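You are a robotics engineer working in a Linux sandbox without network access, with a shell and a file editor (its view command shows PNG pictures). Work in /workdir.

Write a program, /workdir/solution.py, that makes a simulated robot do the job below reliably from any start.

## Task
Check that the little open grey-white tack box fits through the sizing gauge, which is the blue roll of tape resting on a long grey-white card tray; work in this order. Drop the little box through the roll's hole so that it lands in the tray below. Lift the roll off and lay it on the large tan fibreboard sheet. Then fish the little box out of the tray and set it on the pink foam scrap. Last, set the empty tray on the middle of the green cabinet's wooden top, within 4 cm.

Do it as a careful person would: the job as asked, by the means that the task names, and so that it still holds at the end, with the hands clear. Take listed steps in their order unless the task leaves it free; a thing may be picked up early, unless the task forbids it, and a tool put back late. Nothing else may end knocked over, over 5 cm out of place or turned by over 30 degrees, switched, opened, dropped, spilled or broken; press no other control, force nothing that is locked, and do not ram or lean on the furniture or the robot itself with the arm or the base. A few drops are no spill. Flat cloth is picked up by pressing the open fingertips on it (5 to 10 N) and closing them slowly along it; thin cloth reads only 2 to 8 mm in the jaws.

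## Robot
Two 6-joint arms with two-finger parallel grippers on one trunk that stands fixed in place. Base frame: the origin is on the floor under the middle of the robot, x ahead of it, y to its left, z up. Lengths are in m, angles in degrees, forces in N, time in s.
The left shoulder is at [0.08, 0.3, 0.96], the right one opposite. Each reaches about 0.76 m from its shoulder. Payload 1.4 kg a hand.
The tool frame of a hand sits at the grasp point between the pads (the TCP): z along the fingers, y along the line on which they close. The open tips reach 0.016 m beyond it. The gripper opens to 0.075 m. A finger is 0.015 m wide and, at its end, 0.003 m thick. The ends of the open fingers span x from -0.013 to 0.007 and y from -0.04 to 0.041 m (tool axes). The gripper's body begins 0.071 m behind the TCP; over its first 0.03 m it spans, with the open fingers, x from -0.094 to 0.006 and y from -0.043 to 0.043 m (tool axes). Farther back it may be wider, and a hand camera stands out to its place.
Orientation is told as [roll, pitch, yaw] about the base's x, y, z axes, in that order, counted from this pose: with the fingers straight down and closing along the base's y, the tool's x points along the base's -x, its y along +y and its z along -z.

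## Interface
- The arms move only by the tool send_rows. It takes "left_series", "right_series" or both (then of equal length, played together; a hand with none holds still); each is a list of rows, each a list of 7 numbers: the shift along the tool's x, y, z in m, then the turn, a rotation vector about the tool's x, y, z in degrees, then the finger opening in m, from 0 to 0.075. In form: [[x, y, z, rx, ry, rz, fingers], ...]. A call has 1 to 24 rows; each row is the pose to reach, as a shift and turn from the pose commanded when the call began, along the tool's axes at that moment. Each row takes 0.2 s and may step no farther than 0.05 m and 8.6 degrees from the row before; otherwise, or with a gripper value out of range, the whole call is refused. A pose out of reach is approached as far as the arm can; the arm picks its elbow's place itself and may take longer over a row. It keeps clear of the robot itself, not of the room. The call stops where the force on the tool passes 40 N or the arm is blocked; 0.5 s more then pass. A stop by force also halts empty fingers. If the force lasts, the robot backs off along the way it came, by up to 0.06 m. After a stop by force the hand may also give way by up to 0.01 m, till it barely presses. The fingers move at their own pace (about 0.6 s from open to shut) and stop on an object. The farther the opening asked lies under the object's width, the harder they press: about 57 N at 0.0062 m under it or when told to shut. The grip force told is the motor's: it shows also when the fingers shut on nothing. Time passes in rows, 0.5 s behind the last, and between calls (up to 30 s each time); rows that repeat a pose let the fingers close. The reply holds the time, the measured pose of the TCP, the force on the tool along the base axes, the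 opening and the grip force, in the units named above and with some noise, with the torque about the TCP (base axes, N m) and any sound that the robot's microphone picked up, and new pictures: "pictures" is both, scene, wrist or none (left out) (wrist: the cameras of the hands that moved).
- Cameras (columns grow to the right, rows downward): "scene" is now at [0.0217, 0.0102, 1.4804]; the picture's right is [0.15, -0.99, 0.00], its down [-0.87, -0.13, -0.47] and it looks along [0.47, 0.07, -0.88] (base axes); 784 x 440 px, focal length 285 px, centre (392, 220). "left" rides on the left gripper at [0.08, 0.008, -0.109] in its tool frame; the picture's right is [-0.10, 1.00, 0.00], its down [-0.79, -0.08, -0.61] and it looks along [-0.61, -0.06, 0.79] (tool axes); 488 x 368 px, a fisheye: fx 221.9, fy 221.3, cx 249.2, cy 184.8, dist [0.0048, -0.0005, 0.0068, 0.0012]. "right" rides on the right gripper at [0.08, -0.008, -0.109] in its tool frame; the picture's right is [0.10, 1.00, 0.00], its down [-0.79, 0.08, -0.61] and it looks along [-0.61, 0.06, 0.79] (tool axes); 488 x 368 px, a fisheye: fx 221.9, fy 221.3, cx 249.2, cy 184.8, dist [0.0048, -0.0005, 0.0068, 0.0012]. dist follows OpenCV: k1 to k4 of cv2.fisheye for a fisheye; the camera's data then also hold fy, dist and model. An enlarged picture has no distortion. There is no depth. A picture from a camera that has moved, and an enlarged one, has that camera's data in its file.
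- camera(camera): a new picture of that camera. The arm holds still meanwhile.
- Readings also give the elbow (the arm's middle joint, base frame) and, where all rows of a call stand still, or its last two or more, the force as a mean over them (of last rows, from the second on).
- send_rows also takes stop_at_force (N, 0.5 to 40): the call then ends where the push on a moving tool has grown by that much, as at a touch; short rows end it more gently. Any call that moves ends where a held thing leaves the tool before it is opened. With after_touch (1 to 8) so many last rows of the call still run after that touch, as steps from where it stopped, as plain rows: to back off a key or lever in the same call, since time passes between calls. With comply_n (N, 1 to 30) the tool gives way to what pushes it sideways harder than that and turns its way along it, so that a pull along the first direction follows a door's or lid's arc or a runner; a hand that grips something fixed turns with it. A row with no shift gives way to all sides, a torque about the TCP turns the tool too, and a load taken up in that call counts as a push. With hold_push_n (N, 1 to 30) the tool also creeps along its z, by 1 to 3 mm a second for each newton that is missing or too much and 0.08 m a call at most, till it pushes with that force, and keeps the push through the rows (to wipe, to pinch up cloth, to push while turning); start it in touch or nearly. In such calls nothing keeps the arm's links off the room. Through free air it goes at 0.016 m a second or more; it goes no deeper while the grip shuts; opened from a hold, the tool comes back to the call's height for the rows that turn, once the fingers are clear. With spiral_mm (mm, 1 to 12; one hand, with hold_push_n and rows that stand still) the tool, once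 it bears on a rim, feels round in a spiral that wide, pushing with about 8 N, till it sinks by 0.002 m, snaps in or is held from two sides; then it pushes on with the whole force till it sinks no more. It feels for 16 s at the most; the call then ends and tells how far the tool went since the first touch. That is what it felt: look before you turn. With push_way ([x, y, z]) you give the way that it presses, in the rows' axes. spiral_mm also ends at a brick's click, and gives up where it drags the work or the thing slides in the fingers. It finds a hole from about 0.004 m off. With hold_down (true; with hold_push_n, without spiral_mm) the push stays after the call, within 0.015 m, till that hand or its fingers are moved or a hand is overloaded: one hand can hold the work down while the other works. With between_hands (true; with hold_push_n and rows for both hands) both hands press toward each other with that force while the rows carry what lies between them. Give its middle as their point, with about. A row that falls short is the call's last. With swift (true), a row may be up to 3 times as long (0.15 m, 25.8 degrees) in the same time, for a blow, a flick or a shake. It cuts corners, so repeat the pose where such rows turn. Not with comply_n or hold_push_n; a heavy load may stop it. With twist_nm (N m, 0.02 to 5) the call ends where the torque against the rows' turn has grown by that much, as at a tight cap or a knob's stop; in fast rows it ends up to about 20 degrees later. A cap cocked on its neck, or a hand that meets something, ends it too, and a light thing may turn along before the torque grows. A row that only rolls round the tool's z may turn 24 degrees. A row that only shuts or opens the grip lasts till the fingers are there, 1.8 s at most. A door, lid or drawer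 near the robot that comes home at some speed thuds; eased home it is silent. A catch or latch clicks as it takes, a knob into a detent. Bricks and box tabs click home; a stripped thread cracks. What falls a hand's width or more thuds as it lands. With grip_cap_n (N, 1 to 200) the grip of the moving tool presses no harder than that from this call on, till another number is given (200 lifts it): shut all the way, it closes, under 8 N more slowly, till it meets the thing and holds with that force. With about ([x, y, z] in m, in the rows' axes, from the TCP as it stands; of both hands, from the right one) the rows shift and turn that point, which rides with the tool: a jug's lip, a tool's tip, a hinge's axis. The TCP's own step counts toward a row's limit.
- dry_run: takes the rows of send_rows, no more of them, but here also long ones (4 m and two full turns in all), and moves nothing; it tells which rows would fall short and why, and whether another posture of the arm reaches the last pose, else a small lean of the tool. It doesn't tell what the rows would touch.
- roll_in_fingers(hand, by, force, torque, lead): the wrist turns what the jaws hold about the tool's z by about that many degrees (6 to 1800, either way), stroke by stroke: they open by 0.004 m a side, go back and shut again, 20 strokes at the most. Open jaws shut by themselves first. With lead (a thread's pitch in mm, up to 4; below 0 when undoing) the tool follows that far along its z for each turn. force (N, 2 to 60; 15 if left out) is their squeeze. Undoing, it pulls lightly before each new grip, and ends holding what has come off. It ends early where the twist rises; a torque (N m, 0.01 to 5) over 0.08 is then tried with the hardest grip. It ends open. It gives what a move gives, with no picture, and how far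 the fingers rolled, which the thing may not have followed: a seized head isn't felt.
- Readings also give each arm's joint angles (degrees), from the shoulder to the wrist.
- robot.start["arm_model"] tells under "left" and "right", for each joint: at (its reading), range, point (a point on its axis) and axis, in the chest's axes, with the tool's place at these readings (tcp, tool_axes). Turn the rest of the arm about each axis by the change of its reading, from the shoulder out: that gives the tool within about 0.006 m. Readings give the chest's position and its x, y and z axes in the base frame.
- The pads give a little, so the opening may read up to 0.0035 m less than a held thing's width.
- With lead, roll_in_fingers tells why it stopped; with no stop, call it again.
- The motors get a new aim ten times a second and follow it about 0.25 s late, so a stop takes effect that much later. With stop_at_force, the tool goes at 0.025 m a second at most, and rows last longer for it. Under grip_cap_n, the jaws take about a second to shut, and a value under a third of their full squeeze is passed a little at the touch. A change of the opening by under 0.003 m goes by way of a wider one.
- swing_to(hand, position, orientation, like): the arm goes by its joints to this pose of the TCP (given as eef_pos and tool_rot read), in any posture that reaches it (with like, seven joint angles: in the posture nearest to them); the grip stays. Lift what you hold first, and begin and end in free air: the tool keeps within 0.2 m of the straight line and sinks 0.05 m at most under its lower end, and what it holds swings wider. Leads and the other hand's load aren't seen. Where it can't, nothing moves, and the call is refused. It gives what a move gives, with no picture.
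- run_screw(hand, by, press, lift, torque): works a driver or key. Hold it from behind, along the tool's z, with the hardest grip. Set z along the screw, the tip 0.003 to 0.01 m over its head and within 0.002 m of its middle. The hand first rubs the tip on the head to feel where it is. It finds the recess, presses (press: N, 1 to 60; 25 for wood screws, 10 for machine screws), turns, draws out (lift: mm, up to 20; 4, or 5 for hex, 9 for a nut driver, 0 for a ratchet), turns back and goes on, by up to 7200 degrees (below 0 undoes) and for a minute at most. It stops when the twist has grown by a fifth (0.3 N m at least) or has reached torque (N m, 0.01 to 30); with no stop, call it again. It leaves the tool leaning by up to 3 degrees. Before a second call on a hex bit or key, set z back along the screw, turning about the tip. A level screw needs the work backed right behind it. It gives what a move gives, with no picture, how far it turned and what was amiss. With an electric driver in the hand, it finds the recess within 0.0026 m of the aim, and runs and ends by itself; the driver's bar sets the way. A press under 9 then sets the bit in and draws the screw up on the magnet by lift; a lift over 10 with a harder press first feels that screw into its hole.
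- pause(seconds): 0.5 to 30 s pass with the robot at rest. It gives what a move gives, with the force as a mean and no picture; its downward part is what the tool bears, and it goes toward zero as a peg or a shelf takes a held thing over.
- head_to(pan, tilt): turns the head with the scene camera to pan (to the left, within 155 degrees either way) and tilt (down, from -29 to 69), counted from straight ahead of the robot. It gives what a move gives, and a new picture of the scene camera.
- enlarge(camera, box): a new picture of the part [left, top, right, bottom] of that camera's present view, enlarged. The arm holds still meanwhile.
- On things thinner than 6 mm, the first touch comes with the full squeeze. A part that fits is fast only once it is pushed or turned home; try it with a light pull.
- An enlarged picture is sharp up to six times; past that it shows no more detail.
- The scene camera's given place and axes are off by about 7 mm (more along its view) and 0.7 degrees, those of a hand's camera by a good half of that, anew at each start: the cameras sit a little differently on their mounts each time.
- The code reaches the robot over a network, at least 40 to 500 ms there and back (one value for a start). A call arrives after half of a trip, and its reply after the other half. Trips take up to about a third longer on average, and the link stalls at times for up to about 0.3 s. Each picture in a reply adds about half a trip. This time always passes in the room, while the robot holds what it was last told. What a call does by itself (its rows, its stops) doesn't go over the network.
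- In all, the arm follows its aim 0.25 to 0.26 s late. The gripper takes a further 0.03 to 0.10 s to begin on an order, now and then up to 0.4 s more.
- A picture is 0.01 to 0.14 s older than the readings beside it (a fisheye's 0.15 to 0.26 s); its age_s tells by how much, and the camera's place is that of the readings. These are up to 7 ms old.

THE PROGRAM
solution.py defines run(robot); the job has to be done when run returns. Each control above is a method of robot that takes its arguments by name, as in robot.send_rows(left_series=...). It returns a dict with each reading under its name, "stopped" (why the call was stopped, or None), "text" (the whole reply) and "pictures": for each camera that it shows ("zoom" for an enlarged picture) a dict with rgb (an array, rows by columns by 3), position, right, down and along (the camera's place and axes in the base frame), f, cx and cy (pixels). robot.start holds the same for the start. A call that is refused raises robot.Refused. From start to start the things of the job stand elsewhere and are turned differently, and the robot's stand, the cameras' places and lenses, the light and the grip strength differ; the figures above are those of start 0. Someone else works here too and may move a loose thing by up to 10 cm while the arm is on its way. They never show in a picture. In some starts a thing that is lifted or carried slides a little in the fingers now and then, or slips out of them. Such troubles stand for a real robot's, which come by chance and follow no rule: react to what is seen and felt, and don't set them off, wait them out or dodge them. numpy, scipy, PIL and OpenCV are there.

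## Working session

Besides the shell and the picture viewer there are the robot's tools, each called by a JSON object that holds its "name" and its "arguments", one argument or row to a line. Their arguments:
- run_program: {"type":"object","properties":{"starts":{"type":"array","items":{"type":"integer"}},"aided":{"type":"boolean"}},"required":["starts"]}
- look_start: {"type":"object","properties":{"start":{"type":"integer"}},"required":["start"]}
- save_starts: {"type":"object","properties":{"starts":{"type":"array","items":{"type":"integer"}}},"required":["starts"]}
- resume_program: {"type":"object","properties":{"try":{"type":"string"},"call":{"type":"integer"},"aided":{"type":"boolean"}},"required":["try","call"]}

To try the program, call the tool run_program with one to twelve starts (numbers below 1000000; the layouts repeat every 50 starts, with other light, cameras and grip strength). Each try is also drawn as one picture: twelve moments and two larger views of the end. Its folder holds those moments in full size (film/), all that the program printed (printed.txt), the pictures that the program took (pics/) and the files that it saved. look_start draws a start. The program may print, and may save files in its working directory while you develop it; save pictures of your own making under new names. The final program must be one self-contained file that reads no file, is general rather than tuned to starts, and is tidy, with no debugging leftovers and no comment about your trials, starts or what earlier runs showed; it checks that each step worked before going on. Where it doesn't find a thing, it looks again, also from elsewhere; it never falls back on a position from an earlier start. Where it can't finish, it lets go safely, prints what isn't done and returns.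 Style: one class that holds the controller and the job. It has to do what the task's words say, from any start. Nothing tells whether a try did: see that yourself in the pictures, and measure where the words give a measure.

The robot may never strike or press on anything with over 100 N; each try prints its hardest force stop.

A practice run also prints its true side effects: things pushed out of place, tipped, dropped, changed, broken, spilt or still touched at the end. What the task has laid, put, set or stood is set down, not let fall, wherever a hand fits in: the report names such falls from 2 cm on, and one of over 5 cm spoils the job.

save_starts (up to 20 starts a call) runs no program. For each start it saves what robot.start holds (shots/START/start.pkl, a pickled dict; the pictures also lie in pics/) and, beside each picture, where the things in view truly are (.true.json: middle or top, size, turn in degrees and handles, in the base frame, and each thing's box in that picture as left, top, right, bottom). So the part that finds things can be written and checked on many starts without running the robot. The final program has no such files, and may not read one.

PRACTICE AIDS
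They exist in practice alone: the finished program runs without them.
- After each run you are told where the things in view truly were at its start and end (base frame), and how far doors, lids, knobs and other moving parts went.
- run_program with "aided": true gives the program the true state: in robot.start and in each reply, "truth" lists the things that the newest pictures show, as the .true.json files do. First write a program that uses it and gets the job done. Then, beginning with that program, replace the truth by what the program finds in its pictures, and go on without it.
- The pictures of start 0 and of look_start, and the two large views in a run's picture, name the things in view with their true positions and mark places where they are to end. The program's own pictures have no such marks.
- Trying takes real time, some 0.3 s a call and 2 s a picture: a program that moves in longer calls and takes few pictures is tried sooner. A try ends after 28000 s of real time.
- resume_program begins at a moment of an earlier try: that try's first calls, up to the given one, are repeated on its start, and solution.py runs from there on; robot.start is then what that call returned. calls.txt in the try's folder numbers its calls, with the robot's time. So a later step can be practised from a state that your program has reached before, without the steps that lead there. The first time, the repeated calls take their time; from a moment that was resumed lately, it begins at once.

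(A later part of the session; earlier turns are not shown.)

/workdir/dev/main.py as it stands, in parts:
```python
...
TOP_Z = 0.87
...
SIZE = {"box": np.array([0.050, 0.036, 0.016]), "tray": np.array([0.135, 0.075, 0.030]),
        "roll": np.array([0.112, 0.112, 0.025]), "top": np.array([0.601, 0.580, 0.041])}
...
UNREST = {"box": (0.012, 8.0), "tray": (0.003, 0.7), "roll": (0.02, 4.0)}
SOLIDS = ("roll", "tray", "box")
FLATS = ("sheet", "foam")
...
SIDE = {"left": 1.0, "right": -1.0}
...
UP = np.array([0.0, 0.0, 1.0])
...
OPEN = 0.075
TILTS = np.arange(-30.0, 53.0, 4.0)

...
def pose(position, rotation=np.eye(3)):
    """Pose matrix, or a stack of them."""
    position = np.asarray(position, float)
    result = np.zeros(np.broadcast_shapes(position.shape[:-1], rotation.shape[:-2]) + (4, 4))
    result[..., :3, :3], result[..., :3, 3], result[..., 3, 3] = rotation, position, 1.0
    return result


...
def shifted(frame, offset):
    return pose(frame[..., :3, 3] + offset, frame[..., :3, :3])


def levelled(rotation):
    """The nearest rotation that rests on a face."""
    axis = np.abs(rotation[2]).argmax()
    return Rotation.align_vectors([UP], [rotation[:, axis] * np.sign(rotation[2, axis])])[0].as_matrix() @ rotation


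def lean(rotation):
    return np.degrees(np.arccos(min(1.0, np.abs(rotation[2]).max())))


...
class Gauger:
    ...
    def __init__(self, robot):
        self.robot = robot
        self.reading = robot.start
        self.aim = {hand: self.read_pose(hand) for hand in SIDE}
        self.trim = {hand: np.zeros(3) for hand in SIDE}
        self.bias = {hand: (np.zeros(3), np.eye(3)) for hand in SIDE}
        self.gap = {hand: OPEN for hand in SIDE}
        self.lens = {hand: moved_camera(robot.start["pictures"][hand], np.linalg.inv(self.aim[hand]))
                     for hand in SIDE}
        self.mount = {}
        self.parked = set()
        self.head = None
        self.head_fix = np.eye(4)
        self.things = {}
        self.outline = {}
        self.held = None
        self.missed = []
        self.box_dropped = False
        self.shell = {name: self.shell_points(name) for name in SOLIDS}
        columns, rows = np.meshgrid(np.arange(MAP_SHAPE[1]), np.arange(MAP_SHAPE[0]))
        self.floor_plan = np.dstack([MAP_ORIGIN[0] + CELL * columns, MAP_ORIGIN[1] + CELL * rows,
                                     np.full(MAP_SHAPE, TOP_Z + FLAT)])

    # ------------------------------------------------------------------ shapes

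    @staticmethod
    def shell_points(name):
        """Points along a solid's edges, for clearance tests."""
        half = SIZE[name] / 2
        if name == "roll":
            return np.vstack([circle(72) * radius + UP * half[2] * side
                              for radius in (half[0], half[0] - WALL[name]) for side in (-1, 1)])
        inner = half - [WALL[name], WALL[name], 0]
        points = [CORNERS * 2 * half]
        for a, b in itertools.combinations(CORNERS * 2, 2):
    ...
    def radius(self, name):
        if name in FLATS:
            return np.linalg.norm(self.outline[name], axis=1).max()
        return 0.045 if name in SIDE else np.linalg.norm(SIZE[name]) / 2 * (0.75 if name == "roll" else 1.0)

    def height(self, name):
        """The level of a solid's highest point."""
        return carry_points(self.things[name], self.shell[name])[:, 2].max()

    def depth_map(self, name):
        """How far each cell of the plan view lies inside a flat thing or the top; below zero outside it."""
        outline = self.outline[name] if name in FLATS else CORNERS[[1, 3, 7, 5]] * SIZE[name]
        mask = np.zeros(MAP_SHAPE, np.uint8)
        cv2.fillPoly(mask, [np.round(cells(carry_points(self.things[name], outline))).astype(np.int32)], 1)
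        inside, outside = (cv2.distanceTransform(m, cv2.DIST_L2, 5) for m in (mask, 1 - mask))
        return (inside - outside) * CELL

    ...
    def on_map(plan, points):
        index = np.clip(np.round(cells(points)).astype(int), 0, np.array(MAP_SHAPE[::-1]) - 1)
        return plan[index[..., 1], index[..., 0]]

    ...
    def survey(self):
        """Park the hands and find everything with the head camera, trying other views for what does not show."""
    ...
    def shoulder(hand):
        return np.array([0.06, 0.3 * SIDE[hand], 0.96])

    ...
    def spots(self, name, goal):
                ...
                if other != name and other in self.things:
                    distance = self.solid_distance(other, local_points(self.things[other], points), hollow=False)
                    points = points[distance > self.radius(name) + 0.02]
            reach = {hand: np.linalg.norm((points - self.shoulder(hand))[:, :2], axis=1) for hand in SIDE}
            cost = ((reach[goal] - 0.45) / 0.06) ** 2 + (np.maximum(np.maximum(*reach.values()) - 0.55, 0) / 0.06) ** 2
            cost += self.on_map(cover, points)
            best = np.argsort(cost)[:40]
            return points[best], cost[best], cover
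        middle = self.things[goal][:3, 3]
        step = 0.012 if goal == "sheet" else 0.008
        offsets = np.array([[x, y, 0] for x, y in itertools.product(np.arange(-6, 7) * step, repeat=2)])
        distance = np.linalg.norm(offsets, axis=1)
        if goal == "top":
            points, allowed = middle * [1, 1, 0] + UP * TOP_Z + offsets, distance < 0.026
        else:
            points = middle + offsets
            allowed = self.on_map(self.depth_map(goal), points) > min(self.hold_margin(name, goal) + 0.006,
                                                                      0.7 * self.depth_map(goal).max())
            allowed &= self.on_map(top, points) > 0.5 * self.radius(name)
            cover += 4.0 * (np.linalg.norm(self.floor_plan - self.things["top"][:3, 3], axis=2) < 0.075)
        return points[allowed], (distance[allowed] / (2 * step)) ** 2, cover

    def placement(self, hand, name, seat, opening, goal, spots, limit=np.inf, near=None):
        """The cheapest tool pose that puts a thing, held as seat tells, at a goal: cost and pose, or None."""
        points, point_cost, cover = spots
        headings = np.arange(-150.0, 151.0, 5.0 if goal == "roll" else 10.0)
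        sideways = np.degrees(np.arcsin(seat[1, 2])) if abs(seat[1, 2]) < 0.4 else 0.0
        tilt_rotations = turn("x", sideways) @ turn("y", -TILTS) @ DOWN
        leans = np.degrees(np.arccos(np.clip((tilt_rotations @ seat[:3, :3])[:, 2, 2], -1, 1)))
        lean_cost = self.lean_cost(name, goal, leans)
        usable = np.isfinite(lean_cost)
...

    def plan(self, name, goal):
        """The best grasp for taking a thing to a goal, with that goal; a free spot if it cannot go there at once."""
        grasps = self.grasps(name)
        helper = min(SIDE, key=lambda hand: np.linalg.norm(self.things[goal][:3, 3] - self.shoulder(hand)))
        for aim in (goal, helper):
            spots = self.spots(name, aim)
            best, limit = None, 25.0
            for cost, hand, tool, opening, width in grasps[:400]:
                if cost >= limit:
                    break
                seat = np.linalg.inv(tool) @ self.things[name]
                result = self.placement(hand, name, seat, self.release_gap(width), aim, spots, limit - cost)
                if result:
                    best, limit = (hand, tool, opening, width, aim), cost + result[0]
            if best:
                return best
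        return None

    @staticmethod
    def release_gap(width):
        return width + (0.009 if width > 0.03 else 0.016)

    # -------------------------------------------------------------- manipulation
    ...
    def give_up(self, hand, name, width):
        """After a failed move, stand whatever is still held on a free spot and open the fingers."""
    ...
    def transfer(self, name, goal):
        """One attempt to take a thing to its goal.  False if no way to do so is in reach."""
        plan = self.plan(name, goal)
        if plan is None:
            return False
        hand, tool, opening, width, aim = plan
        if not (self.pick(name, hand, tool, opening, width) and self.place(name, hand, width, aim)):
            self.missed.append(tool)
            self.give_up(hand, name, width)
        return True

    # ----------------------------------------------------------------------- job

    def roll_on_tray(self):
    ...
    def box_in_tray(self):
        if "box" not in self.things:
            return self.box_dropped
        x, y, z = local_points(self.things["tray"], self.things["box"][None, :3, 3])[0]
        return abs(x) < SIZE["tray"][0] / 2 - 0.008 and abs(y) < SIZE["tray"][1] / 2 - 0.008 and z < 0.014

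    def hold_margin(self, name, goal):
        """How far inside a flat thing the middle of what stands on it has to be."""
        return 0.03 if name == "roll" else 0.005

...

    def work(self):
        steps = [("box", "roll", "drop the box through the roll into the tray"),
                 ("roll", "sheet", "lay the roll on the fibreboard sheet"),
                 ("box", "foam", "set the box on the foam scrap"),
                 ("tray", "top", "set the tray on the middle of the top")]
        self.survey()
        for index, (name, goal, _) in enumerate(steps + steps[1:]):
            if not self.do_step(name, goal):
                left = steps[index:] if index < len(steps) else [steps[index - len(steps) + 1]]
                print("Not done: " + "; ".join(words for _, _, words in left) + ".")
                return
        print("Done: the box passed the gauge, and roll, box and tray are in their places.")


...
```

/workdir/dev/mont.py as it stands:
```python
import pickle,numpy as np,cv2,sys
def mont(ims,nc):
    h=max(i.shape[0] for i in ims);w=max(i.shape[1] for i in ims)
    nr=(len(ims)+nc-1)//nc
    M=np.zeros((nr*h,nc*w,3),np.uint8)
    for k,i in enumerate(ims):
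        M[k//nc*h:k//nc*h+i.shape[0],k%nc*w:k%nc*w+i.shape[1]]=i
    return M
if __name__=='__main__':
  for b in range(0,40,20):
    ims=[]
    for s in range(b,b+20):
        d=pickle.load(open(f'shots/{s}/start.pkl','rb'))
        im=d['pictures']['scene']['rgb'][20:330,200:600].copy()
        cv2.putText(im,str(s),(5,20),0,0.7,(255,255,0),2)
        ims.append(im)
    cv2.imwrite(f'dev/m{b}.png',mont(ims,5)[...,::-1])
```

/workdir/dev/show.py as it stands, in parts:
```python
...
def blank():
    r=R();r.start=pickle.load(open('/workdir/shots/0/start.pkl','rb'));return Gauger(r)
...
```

View /workdir/dev/a.png

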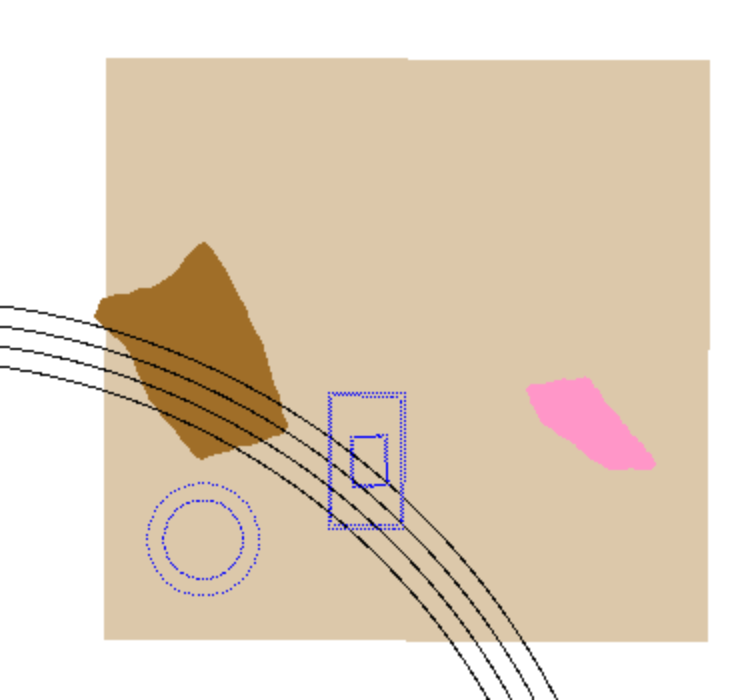

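```bash
cd /workdir/dev; python - <<'EOF'
s=open('main.py').read()
def rep(a,b,n=1):
    global s
    assert s.count(a)==n,(s.count(a),a)
    s=s.replace(a,b)
def cut(a,b,new=''):
    global s
    i=s.index(a);j=s.index(b,i);s=s[:i]+new+s[j:]
rep('TILTS = np.arange(-30.0, 53.0, 4.0)','TILTS = np.r_[-30.0:46.0:4.0, 46.0:69.0:2.0]')
rep('''SOLIDS = ("roll"''','''MARGIN = {"sheet": 0.03, "foam": 0.01}
SOLIDS = ("roll"''')
cut('''        middle = self.things[goal][:3, 3]
        step''','''    def placement''','''        middle = self.things[goal][:3, 3]
        step = 0.01 if goal == "sheet" else 0.007
        offsets = np.array([[x, y, 0] for x, y in itertools.product(np.arange(-9, 10) * step, repeat=2)])
        distance = np.linalg.norm(offsets, axis=1)
        cost = (distance / (2.4 * step)) ** 2
        if goal == "top":
            points, allowed = middle * [1, 1, 0] + UP * TOP_Z + offsets, distance < 0.026
        else:
            points = middle + offsets
            depth = self.on_map(self.depth_map(goal), points)
            cost += 400 * np.maximum(MARGIN[goal] + 0.008 - depth, 0)
            allowed = (depth > 0.6 * MARGIN[goal]) & (self.on_map(top, points) > 0.5 * self.radius(name))
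            cover += 4.0 * (np.linalg.norm(self.floor_plan - self.things["top"][:3, 3], axis=2) < 0.075)
        return points[allowed], cost[allowed], cover

''')
cut('''    def plan(self''','''    @staticmethod
    def release_gap''','''    def plan(self, name, goal):
        """The best grasp for taking a thing to a goal, with that goal.

        Where that would be a strain, the thing first goes to a free spot, for the arm nearer the goal to take it anew.
        """
        grasps = self.grasps(name)
        helper = min(SIDE, key=lambda hand: np.linalg.norm(self.things[goal][:3, 3] - self.shoulder(hand)))
        choices = [(goal, 18.0), (helper, 25.0), (goal, 60.0)]
        for aim, limit in choices[::2] + choices[1:2] if self.relayed else choices:
            spots, best = self.spots(name, aim), None
            for cost, hand, tool, opening, width in grasps[:400]:
                if cost >= limit:
                    break
                seat = np.linalg.inv(tool) @ self.things[name]
                result = self.placement(hand, name, seat, self.release_gap(width), aim, spots, limit - cost)
                if result:
                    best, limit = (hand, tool, opening, width, aim), cost + result[0]
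            if best:
                return best
        return None

''')
rep('''            self.give_up(hand, name, width)
        return True
''','''            self.give_up(hand, name, width)
        elif aim != goal:
            self.relayed = True
        return True
''')
rep('''        self.missed = []
        self.box_dropped''','''        self.missed = []
        self.relayed = False
        self.box_dropped''')
cut('    def hold_margin','    def work(self','''    def is_done(self, name, goal, strictness=1.0):
        """Whether the last survey shows a thing at its goal: in the tray, or standing level and well inside."""
        if not {"top", "tray", goal} <= set(self.things):
            return False
        if goal == "roll":
            return self.box_in_tray()
        if name not in self.things or name == "box" and self.box_in_tray():
            return False
        frame = self.things[name]
        upright = abs(frame[2, 2]) if name == "roll" else frame[2, 2]
        if upright < 0.98 or self.height(name) > TOP_Z + SIZE[name][2] + 0.01:
            return False
        if goal == "top":
            return np.linalg.norm((frame - self.things["top"])[:2, 3]) < 0.04 - 0.012 * strictness
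        return self.on_map(self.depth_map(goal), frame[:3, 3]) > MARGIN[goal] * strictness

    def do_step(self, name, goal):
        """Act and survey again until a step is seen to be done."""
        self.missed, self.relayed = [], False
        for _ in range(8):
            if self.is_done(name, goal):
                return True
            if not ({"top", "tray", name, goal} <= set(self.things) and self.transfer(name, goal)):
                break
            self.survey()
            if goal == "roll":
                self.box_dropped = "box" not in self.things or self.is_done(name, goal)
        return self.is_done(name, goal, 0.4)

''')
open('main.py','w').write(s)
EOF
cat > t18.py <<'EOF'
from show import *
import glob,time,os
np.set_printoptions(precision=3,suppress=True,linewidth=200)
if not os.path.exists('layouts.pkl'):
    Ls={}
    for run in sorted(glob.glob('../runs/0*')):
        try: F=pickle.load(open(run+'/fits.pkl','rb'));f=next(f for f in F if 'tool' in f['picture'] and len(f['things'])==6)
        except Exception as e: continue
        Ls[int(run.split('start')[1].split('_')[0])%50]=(f['things'],f['outline'])
    pickle.dump(Ls,open('layouts.pkl','wb'));print(sorted(Ls))
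Ls=pickle.load(open('layouts.pkl','rb'))
dx=float(sys.argv[1]);sel=[int(a) for a in sys.argv[2:]] or sorted(Ls)
for k in sel:
    g=blank();g.things={n:shifted(T,np.array([dx,0,0])) for n,T in Ls[k][0].items()};g.outline=Ls[k][1];o=[];t=time.time()
    for name,goal in (('box','roll'),('roll','sheet'),('box','foam'),('tray','top')):
        g.relayed=False
        for _ in range(3):
            p=g.plan(name,goal)
            if p is None: o.append('%s NONE'%name);break
            hand,tool,opening,width,aim=p;seat=np.linalg.inv(tool)@g.things[name]
            gc=next(c[0] for c in g.grasps(name) if c[1]==hand and np.allclose(c[2],tool))
            c,T=g.placement(hand,name,seat,g.release_gap(width),aim,g.spots(name,aim));W=T@seat
            g.things[name]=pose([*W[:2,3],TOP_Z+SIZE[name][2]/2+(.004 if aim=='roll' else 0)],levelled(W[:3,:3]))
            e='' if aim not in g.things or aim=='roll' else ' o%.0f'%(np.linalg.norm((W-g.things[aim])[:2,3])*1e3)
            if aim in FLATS: e+=' d%.0f/%.0f'%(g.on_map(g.depth_map(aim),W[:3,3])*1e3,g.depth_map(aim).max()*1e3)
            o.append('%s>%s %s c%.0f t%.0f l%.0f%s'%(name[0],aim[:2],hand[0],gc+c,np.degrees(np.arccos(-T[2,2])),lean(W[:3,:3]),e))
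            if aim==goal: break
            g.relayed=True
    print(k,' | '.join(o),'%.0fs'%(time.time()-t),flush=True)
EOF
time python t18.py 0
```

```text
[0, 1, 2, 3, 4, 5, 6, 7, 8, 9, 10, 11, 12, 13, 14, 15, 16, 17, 18, 19, 20, 21, 22, 23, 24, 25, 26, 27, 28, 29, 30, 31, 32, 33, 35, 36, 37, 38, 39]
0 b>ro r c0 t22 l0 | r>sh r c0 t30 l0 o0 d63/63 | b>fo r c1 t34 l0 o0 d26/28 | t>to r c0 t32 l0 o0 1s
1 b>ro r c1 t38 l0 | r>sh r c1 t30 l0 o0 d62/63 | b>fo r c6 t46 l4 o7 d23/29 | t>to r c1 t43 l0 o0 4s
2 b>ro r c0 t18 l0 | r>sh r c0 t22 l0 o10 d57/63 | b>fo r c1 t38 l4 o0 d25/30 | t>to r c0 t32 l0 o0 1s
3 b>ro r c1 t26 l0 | r>sh r c0 t26 l0 o0 d61/63 | b>fo r c1 t34 l0 o0 d25/29 | t>to r c0 t32 l0 o0 1s
4 b>ro r c1 t30 l0 | r>sh r c0 t26 l0 o0 d62/62 | b>fo r c4 t34 l0 o0 d24/29 | t>to l c0 t32 l0 o0 4s
5 b>ro r c1 t26 l0 | r>sh l c0 t26 l0 o0 d60/62 | b>fo r c3 t22 l0 o0 d25/28 | t>to l c0 t32 l0 o0 2s
6 b>ro r c2 t42 l0 | r>sh r c1 t38 l0 o0 d62/63 | b>fo r c7 t48 l6 o10 d24/27 | t>to l c1 t39 l0 o0 4s
7 b>ro l c5 t50 l4 | r>sh l c1 t46 l2 o0 d62/64 | b>fo r c15 t50 l2 o29 d24/28 | t>to l c3 t49 l2 o7 4s
8 b>ro r c1 t34 l0 | r>sh l c1 t38 l0 o0 d62/63 | b>fo r c4 t38 l4 o10 d18/22 | t>to l c1 t36 l0 o0 4s
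9 b>ro r c2 t46 l0 | r>sh r c3 t50 l4 o22 d56/63 | b>fo r c4 t42 l0 o0 d26/29 | t>to r c2 t49 l2 o7 2s
10 b>ro r c1 t34 l0 | r>sh l c1 t42 l0 o0 d62/63 | b>fo r c7 t38 l4 o25 d18/23 | t>to r c1 t39 l0 o0 3s
11 b>ro r c1 t38 l0 | r>sh l c0 t26 l0 o0 d61/62 | b>fo l c4 t48 l2 o16 d25/28 | t>to l c0 t36 l0 o0 2s
12 b>ro r c0 t22 l0 | r>sh r c0 t26 l0 o0 d63/64 | b>fo r c3 t42 l4 o0 d26/29 | t>to l c0 t36 l0 o0 2s
13 b>ro r c0 t22 l0 | r>sh r c0 t26 l0 o0 d62/63 | b>fo r c1 t34 l0 o0 d25/28 | t>to r c0 t36 l0 o0 1s
14 b>ro r c1 t34 l0 | r>sh r c1 t30 l0 o0 d61/63 | b>fo r c5 t46 l4 o0 d23/26 | t>to r c1 t43 l0 o0 2s
15 b>ro r c2 t46 l0 | r>sh l c1 t34 l0 o0 d62/63 | b>fo r c5 t42 l0 o0 d25/29 | t>to l c0 t39 l0 o0 4s
16 b>ro r c0 t18 l0 | r>sh r c0 t22 l0 o0 d61/63 | b>fo r c1 t26 l0 o0 d24/28 | t>to r c0 t32 l0 o0 1s
17 b>ro r c1 t42 l0 | r>sh l c1 t46 l0 o0 d62/63 | b>fo r c8 t50 l4 o14 d20/29 | t>to r c1 t39 l0 o0 3s
18 b>ro r c1 t38 l0 | r>sh r c1 t30 l0 o0 d61/62 | b>fo r c4 t34 l0 o0 d25/29 | t>to r c1 t43 l0 o0 3s
19 b>ro r c1 t38 l0 | r>sh r c1 t34 l0 o0 d63/64 | b>fo r c6 t46 l8 o10 d20/24 | t>to l c0 t36 l0 o0 3s
20 b>ro r c1 t34 l0 | r>sh r c1 t34 l0 o0 d63/63 | b>fo r c5 t38 l4 o0 d26/28 | t>to r c1 t39 l0 o0 3s
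21 b>ro r c9 t50 l4 | r>sh r c5 t52 l6 o32 d54/63 | b>fo r c4 t46 l2 o0 d24/28 | t>to r c2 t49 l2 o7 5s
22 b>ro r c0 t18 l0 | r>sh r c0 t26 l0 o0 d64/64 | b>fo r c2 t38 l4 o7 d22/28 | t>to r c0 t32 l0 o0 1s
23 b>ro r c1 t30 l0 | r>sh r c1 t34 l0 o0 d61/62 | b>fo r c2 t46 l0 o0 d26/29 | t>to r c0 t32 l0 o0 2s
24 b>ro r c2 t42 l0 | r>sh l c1 t46 l0 o0 d62/63 | b>fo r c4 t38 l0 o0 d26/29 | t>to l c1 t39 l0 o0 3s
25 b>ro r c2 t46 l0 | r>sh r c1 t42 l0 o0 d60/62 | b>fo r c4 t42 l0 o0 d25/28 | t>to r c3 t51 l4 o7 2s
26 b>ro r c1 t38 l0 | r>sh l c1 t42 l0 o0 d62/64 | b>fo r c4 t38 l4 o0 d25/29 | t>to r c1 t43 l0 o0 3s
27 b>ro r c2 t46 l0 | r>sh r c1 t42 l0 o0 d62/63 | b>fo r c5 t42 l0 o0 d26/28 | t>to r c2 t49 l2 o7 2s
28 b>ro r c1 t26 l0 | r>sh l c1 t34 l0 o0 d63/64 | b>fo r c2 t46 l0 o0 d26/29 | t>to l c0 t32 l0 o0 3s
29 b>ro r c4 t48 l2 | r>sh r c1 t42 l0 o0 d63/64 | b>fo r c8 t50 l12 o14 d18/29 | t>to l c0 t36 l0 o0 2s
30 b>ro r c1 t38 l0 | r>sh l c1 t38 l0 o0 d60/63 | b>fo r c6 t46 l0 o7 d28/29 | t>to l c0 t36 l0 o0 4s
31 b>ro r c1 t34 l0 | r>sh r c1 t34 l0 o0 d63/63 | b>fo r c4 t38 l4 o0 d26/28 | t>to r c0 t39 l0 o0 3s
32 b>ro r c2 t46 l0 | r>sh l c1 t38 l0 o0 d62/63 | b>fo r c5 t38 l0 o0 d23/28 | t>to l c1 t39 l0 o0 3s
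33 b>ro r c1 t30 l0 | r>sh r c0 t26 l0 o0 d62/62 | b>fo l c3 t42 l4 o7 d24/28 | t>to l c0 t32 l0 o0 1s
35 b>ro r c1 t30 l0 | r>sh l c0 t26 l0 o0 d62/63 | b>fo r c5 t42 l4 o0 d26/29 | t>to l c0 t36 l0 o0 4s
36 b>ro r c1 t26 l0 | r>sh r c1 t34 l0 o0 d63/63 | b>fo r c2 t46 l0 o7 d25/29 | t>to r c0 t32 l0 o0 1s
37 b>ro r c1 t30 l0 | r>sh r c0 t26 l0 o0 d62/62 | b>fo r c4 t26 l0 o0 d25/28 | t>to l c0 t32 l0 o0 4s
38 b>ro l c3 t46 l0 | r>sh l c0 t30 l0 o0 d63/64 | b>fo r c5 t48 l10 o0 d26/29 | t>to l c0 t24 l0 o0 3s
39 b>ro r c1 t42 l0 | r>sh r c10 t54 l8 o50 d48/63 | b>fo r c4 t42 l0 o0 d27/30 | t>to r c1 t49 l2 o0 9s
real	1m55.198s
user	1m56.160s
sys	0m2.685s
```

```bash
cd /workdir; wc -l dev/main.py solution.py; sed -n 1,420p dev/main.py
```

```text
  1244 dev/main.py
  1307 solution.py
  2551 total
"""Gauge the tack box through the tape roll, then put roll, box and tray in their places.

The head camera surveys the cabinet top before and after every step.  Close to a
thing, the hand camera fits that thing's edge model, which tells where the hand
truly is.  Grasp and set-down are planned together, for reach and clearance.
Lengths are in metres, angles in degrees, poses are 4 x 4 matrices in the base frame.
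"""
import itertools

import cv2
import numpy as np
from scipy.spatial.transform import Rotation

# The things.  A solid's frame lies in its middle, with z toward its opening.
TOP_Z = 0.87
FLAT = 0.002
SIZE = {"box": np.array([0.050, 0.036, 0.016]), "tray": np.array([0.135, 0.075, 0.030]),
        "roll": np.array([0.112, 0.112, 0.025]), "top": np.array([0.601, 0.580, 0.041])}
WALL = {"box": 0.0015, "tray": 0.0026, "roll": 0.0165}
TAPER = {"box": 0.001, "tray": 0.0068, "top": 0.0}
FLARE = {"box": 0.0, "tray": 11.0}
ROUNDING = {"box": 0.002, "tray": 0.004, "top": 0.0}
TRAY_FLOOR = 0.004
CORE_RADIUS = 0.0425
UNREST = {"box": (0.012, 8.0), "tray": (0.003, 0.7), "roll": (0.02, 4.0)}
MARGIN = {"sheet": 0.03, "foam": 0.01}
SOLIDS = ("roll", "tray", "box")
FLATS = ("sheet", "foam")
CORNERS = np.array(list(itertools.product((-0.5, 0.5), repeat=3)))

# The robot.  Hand measures are in the tool frame.
SIDE = {"left": 1.0, "right": -1.0}
DOWN = np.diag([-1.0, 1.0, -1.0])
UP = np.array([0.0, 0.0, 1.0])
TIP = np.array([0.0, 0.0, 0.016])
PIVOT = 0.6 * TIP
CAMERA = np.array([0.088, 0.0, -0.119])
CAMERA_RADIUS = 0.017
OPEN = 0.075
TILTS = np.r_[-30.0:46.0:4.0, 46.0:69.0:2.0]

# The plan view of the room on which colours and flat things are mapped.
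CELL = 0.002
MAP_ORIGIN = np.array([0.1, -0.7])
MAP_SHAPE = (700, 575)

# How brightness, warmth and pinkness (rows) rise and fall (columns) outward across an edge.
EDGES = {"rim": [[0, 1], [2, 0], [2, 0]], "cavity": [[1, 0], [0, 0], [0, 0]],
         "foot": [[0.7, 0.7], [2, 0], [2, 0]], "tape": [[0, 0], [0.3, 0], [0, 0]],
         "core": [[0, 0], [0, 0.3], [0, 0]], "foam": [[0, 0], [0, 0], [0, 4]],
         "sheet": [[0, 0], [0, 1.5], [0, 0]], "top": [[0, 0.5], [0, 2], [0, 0]],
         "finger": [[0.5, 0], [0, 0], [0, 0]]}
EDGE_KIND = {name: index for index, name in enumerate(EDGES)}
EDGE_GAIN = np.array(list(EDGES.values()), np.float32)


def pose(position, rotation=np.eye(3)):
    """Pose matrix, or a stack of them."""
    position = np.asarray(position, float)
    result = np.zeros(np.broadcast_shapes(position.shape[:-1], rotation.shape[:-2]) + (4, 4))
    result[..., :3, :3], result[..., :3, 3], result[..., 3, 3] = rotation, position, 1.0
    return result


def turn(axis, degrees):
    """Rotation matrix about one base axis, or a stack of them."""
    vector = np.multiply.outer(degrees, np.eye(3)["xyz".index(axis)])
    return Rotation.from_rotvec(vector, degrees=True).as_matrix()


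def twist(rotation):
    return Rotation.from_matrix(rotation).as_rotvec(degrees=True)


def unit(vectors):
    return vectors / (np.linalg.norm(vectors, axis=-1, keepdims=True) + 1e-12)


def carry_points(frame, points):
    return points @ np.swapaxes(frame[..., :3, :3], -1, -2) + frame[..., None, :3, 3]


def local_points(frame, points):
    return (points - frame[..., None, :3, 3]) @ frame[..., :3, :3]


def shifted(frame, offset):
    return pose(frame[..., :3, 3] + offset, frame[..., :3, :3])


def levelled(rotation):
    """The nearest rotation that rests on a face."""
    axis = np.abs(rotation[2]).argmax()
    return Rotation.align_vectors([UP], [rotation[:, axis] * np.sign(rotation[2, axis])])[0].as_matrix() @ rotation


def lean(rotation):
    return np.degrees(np.arccos(min(1.0, np.abs(rotation[2]).max())))


def project(picture, points):
    """Pixels of base-frame points."""
    d = (points - picture["position"]) @ np.array([picture["right"], picture["down"], picture["along"]]).T
    if picture.get("model") == "fisheye":
        radius = np.hypot(d[..., 0], d[..., 1]) + 1e-12
        angle = np.arctan2(radius, d[..., 2])
        gain = angle * np.polyval([*picture["dist"][::-1], 1.0], angle ** 2) / radius
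    else:
        gain = 1.0 / np.maximum(d[..., 2], 1e-3)
    return np.stack([picture["cx"] + picture["f"] * gain * d[..., 0],
                     picture["cy"] + picture.get("fy", picture["f"]) * gain * d[..., 1]], -1)


def rays(picture, pixels):
    """Lines of sight through pixels of a picture without distortion."""
    flat = (pixels - [picture["cx"], picture["cy"]]) / picture["f"]
    return flat @ np.array([picture["right"], picture["down"]]) + picture["along"]


def moved_camera(picture, motion):
    axes = {key: motion[:3, :3] @ picture[key] for key in ("right", "down", "along")}
    return {**picture, **axes, "position": motion[:3, :3] @ picture["position"] + motion[:3, 3]}


def sample(image, pixels):
    pixels = pixels.astype(np.float32)
    return cv2.remap(image, pixels[..., 0], pixels[..., 1], cv2.INTER_LINEAR, borderMode=cv2.BORDER_REPLICATE)


def in_picture(picture, pixels):
    return ((pixels >= 0) & (pixels <= np.array(picture["rgb"].shape[1::-1]) - 1)).all(-1)


def colours(rgb, blur):
    """Brightness, warmth and pinkness as logarithms, so that light and colour cast only add offsets."""
    red, green, blue = np.moveaxis(np.log(cv2.GaussianBlur(rgb.astype(np.float32), (0, 0), blur) + 12), 2, 0)
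    return np.dstack([(red + green + blue) / 3, red - blue, (red + blue) / 2 - green])


def edge_response(slope, gain):
    return (np.maximum(slope, 0) * gain[..., 0] + np.maximum(-slope, 0) * gain[..., 1]).sum(-1)


def cells(points):
    return (points[..., :2] - MAP_ORIGIN) / CELL


def line(start, end, spacing):
    count = max(2, int(np.linalg.norm(end - start) / spacing))
    return np.linspace(start, end, count + 2)[1:-1]


def circle(count):
    angle = np.linspace(0, 2 * np.pi, count, endpoint=False)
    return np.c_[np.cos(angle), np.sin(angle), np.zeros(count)]


class Gauger:
    """The controller of both arms and the job."""

    def __init__(self, robot):
        self.robot = robot
        self.reading = robot.start
        self.aim = {hand: self.read_pose(hand) for hand in SIDE}
        self.trim = {hand: np.zeros(3) for hand in SIDE}
        self.bias = {hand: (np.zeros(3), np.eye(3)) for hand in SIDE}
        self.gap = {hand: OPEN for hand in SIDE}
        self.lens = {hand: moved_camera(robot.start["pictures"][hand], np.linalg.inv(self.aim[hand]))
                     for hand in SIDE}
        self.mount = {}
        self.parked = set()
        self.head = None
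        self.head_fix = np.eye(4)
        self.things = {}
        self.outline = {}
        self.held = None
        self.missed = []
        self.relayed = False
        self.box_dropped = False
        self.shell = {name: self.shell_points(name) for name in SOLIDS}
        columns, rows = np.meshgrid(np.arange(MAP_SHAPE[1]), np.arange(MAP_SHAPE[0]))
        self.floor_plan = np.dstack([MAP_ORIGIN[0] + CELL * columns, MAP_ORIGIN[1] + CELL * rows,
                                     np.full(MAP_SHAPE, TOP_Z + FLAT)])

    # ------------------------------------------------------------------ shapes

    @staticmethod
    def shell_points(name):
        """Points along a solid's edges, for clearance tests."""
        half = SIZE[name] / 2
        if name == "roll":
            return np.vstack([circle(72) * radius + UP * half[2] * side
                              for radius in (half[0], half[0] - WALL[name]) for side in (-1, 1)])
        inner = half - [WALL[name], WALL[name], 0]
        points = [CORNERS * 2 * half]
        for a, b in itertools.combinations(CORNERS * 2, 2):
            if (a != b).sum() == 1:
                points.append(line(a * half, b * half, 0.004))
                if a[2] == b[2] == 1:
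                    points.append(line(a * inner, b * inner, 0.004))
        return np.vstack(points)

    @staticmethod
    def solid_distance(name, points, hollow=True):
        """Roughly how far points in a solid's frame lie outside its material."""
        beyond = np.abs(points) - SIZE[name] / 2
        if name == "roll":
            sideways = np.hypot(points[..., 0], points[..., 1]) - SIZE[name][0] / 2
            cavity = -sideways - WALL[name]
        else:
            sideways = beyond[..., :2].max(-1)
            cavity = np.minimum(-sideways, points[..., 2] + SIZE[name][2] / 2) - WALL[name]
        outside = np.maximum(sideways, beyond[..., 2])
        return np.maximum(outside, cavity) if hollow else outside

    @staticmethod
    def hand_distance(points, gap, hollow=True):
        """Roughly how far points in the tool frame lie outside the hand; unless hollow, its jaws count as filled."""
        x, aside, back = points[..., 0], np.abs(points[..., 1]) - gap / 2, TIP[2] - points[..., 2]
        finger = np.maximum.reduce([-back, back - 0.09, x - 0.007, (-x - 0.007 - 0.85 * back) * 0.76,
                                    (aside - 0.003 - 0.28 * back) * 0.96])
        if hollow:
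            finger = np.maximum(finger, -aside)
        body = np.maximum.reduce([x - 0.007, -0.094 - x, np.abs(points[..., 1]) - 0.07, 0.08 - back])
        return np.minimum(finger, body)

    def edges(self, name, eye):
        """The edges of a model that show from an eye in its frame: points, tangents, outward ways, kinds."""
        if name in FLATS:
            points = self.outline[name]
            tangents = unit(np.roll(points, -1, 0) - np.roll(points, 1, 0))
            return points, tangents, np.cross(tangents, UP), np.full(len(points), EDGE_KIND[name])
        if name == "roll":
            radius, _, height = SIZE[name] / 2
            out = circle(72)
            top = UP * height * np.sign(eye[2])
            tape = out * radius + np.where((out @ eye > radius)[:, None], -top, top)
            out = np.vstack([out, out])
            kinds = np.repeat([EDGE_KIND["tape"], EDGE_KIND["core"]], 72)
            return np.vstack([tape, out[:72] * CORE_RADIUS + top]), np.cross(UP, out), out, kinds
        pieces = self.finger_edges(name) if name in SIDE else self.block_edges(name, eye)
        rows = [(point, unit(end - start), out, EDGE_KIND[kind])
                for start, end, out, kind, spacing in pieces for point in line(start, end, spacing)]
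        return tuple(np.array(column) for column in zip(*rows))

    @staticmethod
    def block_edges(name, eye):
        half = SIZE[name] / 2
        spacing = half[0] / 9
        foot = half - [TAPER[name], TAPER[name], 0]
        facing = lambda axis, sign: eye[axis] * sign > half[axis]
        for a, b in itertools.combinations(CORNERS * 2, 2):
            if (a != b).sum() != 1:
                continue
            out = (a + b) / 2
            first, second = np.flatnonzero(out)
            start, end = (corner * (half if corner[2] > 0 else foot) for corner in (a, b))
            if not out[2]:
                aside = unit(np.cross(UP, eye - start))
                start, end = (p + ROUNDING[name] * (aside * np.sign(aside @ out) - out) for p in (start, end))
            if facing(first, out[first]) != facing(second, out[second]) and (out[2] or abs(unit(eye)[2]) < 0.8):
                kind = "top" if name == "top" else "rim" if out[2] > 0 and facing(2, 1) else "foot"
                yield start, end, out, kind, spacing
            if name != "top" and out[2] > 0 and facing(2, 1):
                inner = half - [WALL[name], WALL[name], 0]
                yield a * inner, b * inner, out * [1, 1, 0], "cavity", spacing

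    def finger_edges(self, hand):
        """The outline of both fingertips as the hand's own camera sees it, about the point between them."""
        back = [(0.0062, 0.0034, -0.0015), (0.0062, 0.0060, -0.0140), (0.0062, 0.0082, -0.0260)]
        pad = [(0.0030, -0.0001, 0.0), (-0.0070, 0.0, -0.0005), (-0.0220, 0.0002, -0.0180)]
        for side in (-1, 1):
            place = lambda p: np.array([p[0], side * (p[1] + self.reading[hand + "_finger_gap"] / 2), p[2]])
            for chain, way in ((back, side), (pad, -side)):
                for a, b in zip(chain, chain[1:]):
                    yield place(a), place(b), np.array([0.0, way, 0.0]), "finger", 0.0012
            yield place((0.0065, 0.0005, 0.0)), place((0.0065, 0.0028, 0.0)), UP, "finger", 0.0004

    def radius(self, name):
        if name in FLATS:
            return np.linalg.norm(self.outline[name], axis=1).max()
        return 0.045 if name in SIDE else np.linalg.norm(SIZE[name]) / 2 * (0.75 if name == "roll" else 1.0)

    def height(self, name):
        """The level of a solid's highest point."""
        return carry_points(self.things[name], self.shell[name])[:, 2].max()

    def depth_map(self, name):
        """How far each cell of the plan view lies inside a flat thing or the top; below zero outside it."""
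        outline = self.outline[name] if name in FLATS else CORNERS[[1, 3, 7, 5]] * SIZE[name]
        mask = np.zeros(MAP_SHAPE, np.uint8)
        cv2.fillPoly(mask, [np.round(cells(carry_points(self.things[name], outline))).astype(np.int32)], 1)
        inside, outside = (cv2.distanceTransform(m, cv2.DIST_L2, 5) for m in (mask, 1 - mask))
        return (inside - outside) * CELL

    @staticmethod
    def on_map(plan, points):
        index = np.clip(np.round(cells(points)).astype(int), 0, np.array(MAP_SHAPE[::-1]) - 1)
        return plan[index[..., 1], index[..., 0]]

    # ------------------------------------------------------------ model fitting

    def visible(self, name, points, picture):
        """Which points of a thing are hidden neither by another solid nor by the hand that looks."""
        steps = np.arange(0.004, 0.12, 0.002)[:, None]
        sight = (points[:, None] + unit(picture["position"] - points)[:, None] * steps).reshape(-1, 3)
        hidden = np.zeros(len(sight), bool)
        if name not in SIDE:
            for other in SOLIDS:
                if other != name and other in self.things:
                    hidden |= self.solid_distance(other, local_points(self.things[other], sight)) < 0.001
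            if "tool" in picture:
                hidden |= self.hand_distance(local_points(picture["tool"], sight), picture["gap"]) < 0.001
        return ~hidden.reshape(len(points), -1).any(1) & in_picture(picture, project(picture, points))

    def seen_edges(self, name, frame, picture, view):
        """A model's visible edge points, with their pixels and outward normals in a view, and their share."""
        points, tangents, outward, kinds = self.edges(name, local_points(frame, picture["position"][None])[0])
        keep = self.visible(name, carry_points(frame, points), picture)
        pixels, ahead, outside = (project(view, carry_points(frame, points[keep] + 1e-4 * way))
                                  for way in (0.0, tangents[keep], outward[keep]))
        normals = unit(ahead - pixels)[:, ::-1] * [-1, 1]
        normals *= np.sign((normals * (outside - pixels)).sum(1))[:, None]
        return points[keep], pixels, normals, kinds[keep], keep.mean()

    @staticmethod
    def facing_view(picture, centre, half_width, scale):
        """The picture redrawn as a camera would see it that looks straight at a point; scale in pixels a metre."""
        distance = np.linalg.norm(centre - picture["position"])
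        along = unit(centre - picture["position"])
        right = unit(np.cross(picture["down"], along))
        view = {"position": picture["position"], "right": right, "down": np.cross(along, right), "along": along}
        native = np.linalg.norm(project(picture, centre + 1e-3 * right) - project(picture, centre)) * 1e3
        scale = min(scale, 1.2 * native)
        middle = int(half_width * scale) + 12
        view.update(f=scale * distance, cx=middle, cy=middle)
        grid = np.dstack(np.meshgrid(np.arange(2 * middle + 1), np.arange(2 * middle + 1)))
        source = colours(picture["rgb"], max(0.8, 0.6 * native / scale))
        view["colours"] = sample(source, project(picture, picture["position"] + rays(view, grid)))
        return view

    def search(self, name, picture, guesses, reach):
        """The likeliest few poses among neighbouring guesses, each slid over the picture by up to reach."""
        centre, radius = guesses[0][:3, 3], self.radius(name)
        distance = np.linalg.norm(centre - picture["position"])
        view = self.facing_view(picture, centre, 1.4 * radius + reach, 40 / radius)
        down, across = np.gradient(view["colours"], axis=(0, 1))
        span = int(reach * view["f"] / distance) + 1
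        maps, found = {}, []
        for guess in guesses:
            _, pixels, normals, kinds, _ = self.seen_edges(name, guess, picture, view)
            ways = np.round(np.arctan2(normals[:, 1], normals[:, 0]) * 8 / np.pi).astype(int) % 16
            total = np.zeros((2 * span + 1, 2 * span + 1), np.float32)
            for (u, v), key in zip(np.clip(np.round(pixels).astype(int), 0, len(down) - 1), zip(kinds, ways)):
                if key not in maps:
                    angle = key[1] * np.pi / 8
                    response = edge_response(across * np.cos(angle) + down * np.sin(angle), EDGE_GAIN[key[0]])
                    strength = np.minimum(response / 0.08, 1).astype(np.float32)
                    maps[key] = np.pad(0.7 * cv2.dilate(strength, np.ones((3, 3))) + 0.3 * strength, span)
                total += maps[key][v:v + 2 * span + 1, u:u + 2 * span + 1]
            v, u = np.unravel_index(total.argmax(), total.shape)
            slide = ((u - span) * view["right"] + (v - span) * view["down"]) / view["f"]
            found.append((total.max() / (len(pixels) + 10),
                          shifted(guess, slide * np.linalg.norm(guess[:3, 3] - view["position"]))))
        return [frame for _, frame in sorted(found, key=lambda pair: -pair[0])[:4]]

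    @staticmethod
    def snap(view, pixels, normals, kinds, span):
        """The best edge within span pixels along each normal, and how clear it is."""
        steps = np.arange(-span - 1, span + 2)
        profile = sample(view["colours"], pixels[:, None] + steps[:, None] * normals[:, None])
        response = edge_response((profile[:, 2:] - profile[:, :-2]) / 2, EDGE_GAIN[kinds][:, None])
        steps = steps[1:-1]
        best = np.clip((response * np.exp(-0.5 * (steps / span) ** 2)).argmax(1), 1, len(steps) - 2)
        before, peak, after = (response[np.arange(len(best)), best + k] for k in (-1, 0, 1))
        offset = steps[best] + np.clip(0.5 * (after - before) / np.maximum(2 * peak - before - after, 1e-6), -1, 1)
        return pixels + offset[:, None] * normals, np.clip((peak - 0.008) / 0.02, 0, 1)

    def refine(self, name, picture, frame, prior, spread, axes=np.eye(3)):
        """Draw a pose onto the picture's edges, held to a prior by a spread along and about some axes.

        Gives the pose and the share of its edges that were found.
        """
        radius = self.radius(name)
        view = self.facing_view(picture, frame[:3, 3], 1.5 * radius, max(600, 110 / radius))
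        nudge = lambda f, d: pose(f[:3, 3] + d[:3], Rotation.from_rotvec(d[3:], degrees=True).as_matrix() @ f[:3, :3])
        axes = np.kron(np.eye(2), axes)
        stiffness = axes / np.square(spread) @ axes.T
        probe = np.array([1e-5] * 3 + [1e-2] * 3)
        for span in (10, 8, 6, 4, 3, 3):
            points, pixels, normals, kinds, share = self.seen_edges(name, frame, picture, view)
            if share < 0.15:
                return frame, 0.0
            targets, clarity = self.snap(view, pixels, normals, kinds, span)
            miss = lambda f: ((project(view, carry_points(f, points)) - targets) * normals).sum(1)
            for _ in range(2):
                error = miss(frame)
                slope = np.stack([miss(nudge(frame, step)) - error for step in np.diag(probe)], 1) / probe
                weight = clarity / (1 + (4 * error / span) ** 2) / 4
                offset = np.r_[frame[:3, 3] - prior[:3, 3], twist(frame[:3, :3] @ prior[:3, :3].T)]
                frame = nudge(frame, -np.linalg.solve(slope.T @ (slope * weight[:, None]) + stiffness,
                                                      slope.T @ (weight * error) + stiffness @ offset))
        return frame, (clarity * (np.abs(miss(frame)) < 1.5)).sum() / (len(points) + 5)

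    def fit(self, name, picture, guess, reach, spread, yaws=(0,), depths=(0,)):
        """Find a model near a guess.  spread: how far its height (m) and its lean (degrees) may be off."""
        sight = unit(guess[:3, 3] - picture["position"])
        guesses = [pose(guess[:3, 3] + sight * depth, turn("z", yaw) @ guess[:3, :3])
                   for depth in depths for yaw in ((0,) if name == "roll" else yaws)]
        spread = [0.05, 0.05, spread[0], spread[1], spread[1], 0.01 if name == "roll" else 30]
        fits = [self.refine(name, picture, start, pose([*start[:2, 3], guess[2, 3]], start[:3, :3]), spread)
                for start in self.search(name, picture, guesses, reach)]
        return max(fits, key=lambda pair: pair[1])

    # ------------------------------------------------------------------ pictures

    def picture(self, camera, centre=None, radius=0.0):
        """A new picture with its camera in the true place, enlarged about a point if one is given."""
        if camera == "scene":
            whole, fix = self.head, self.head_fix
```

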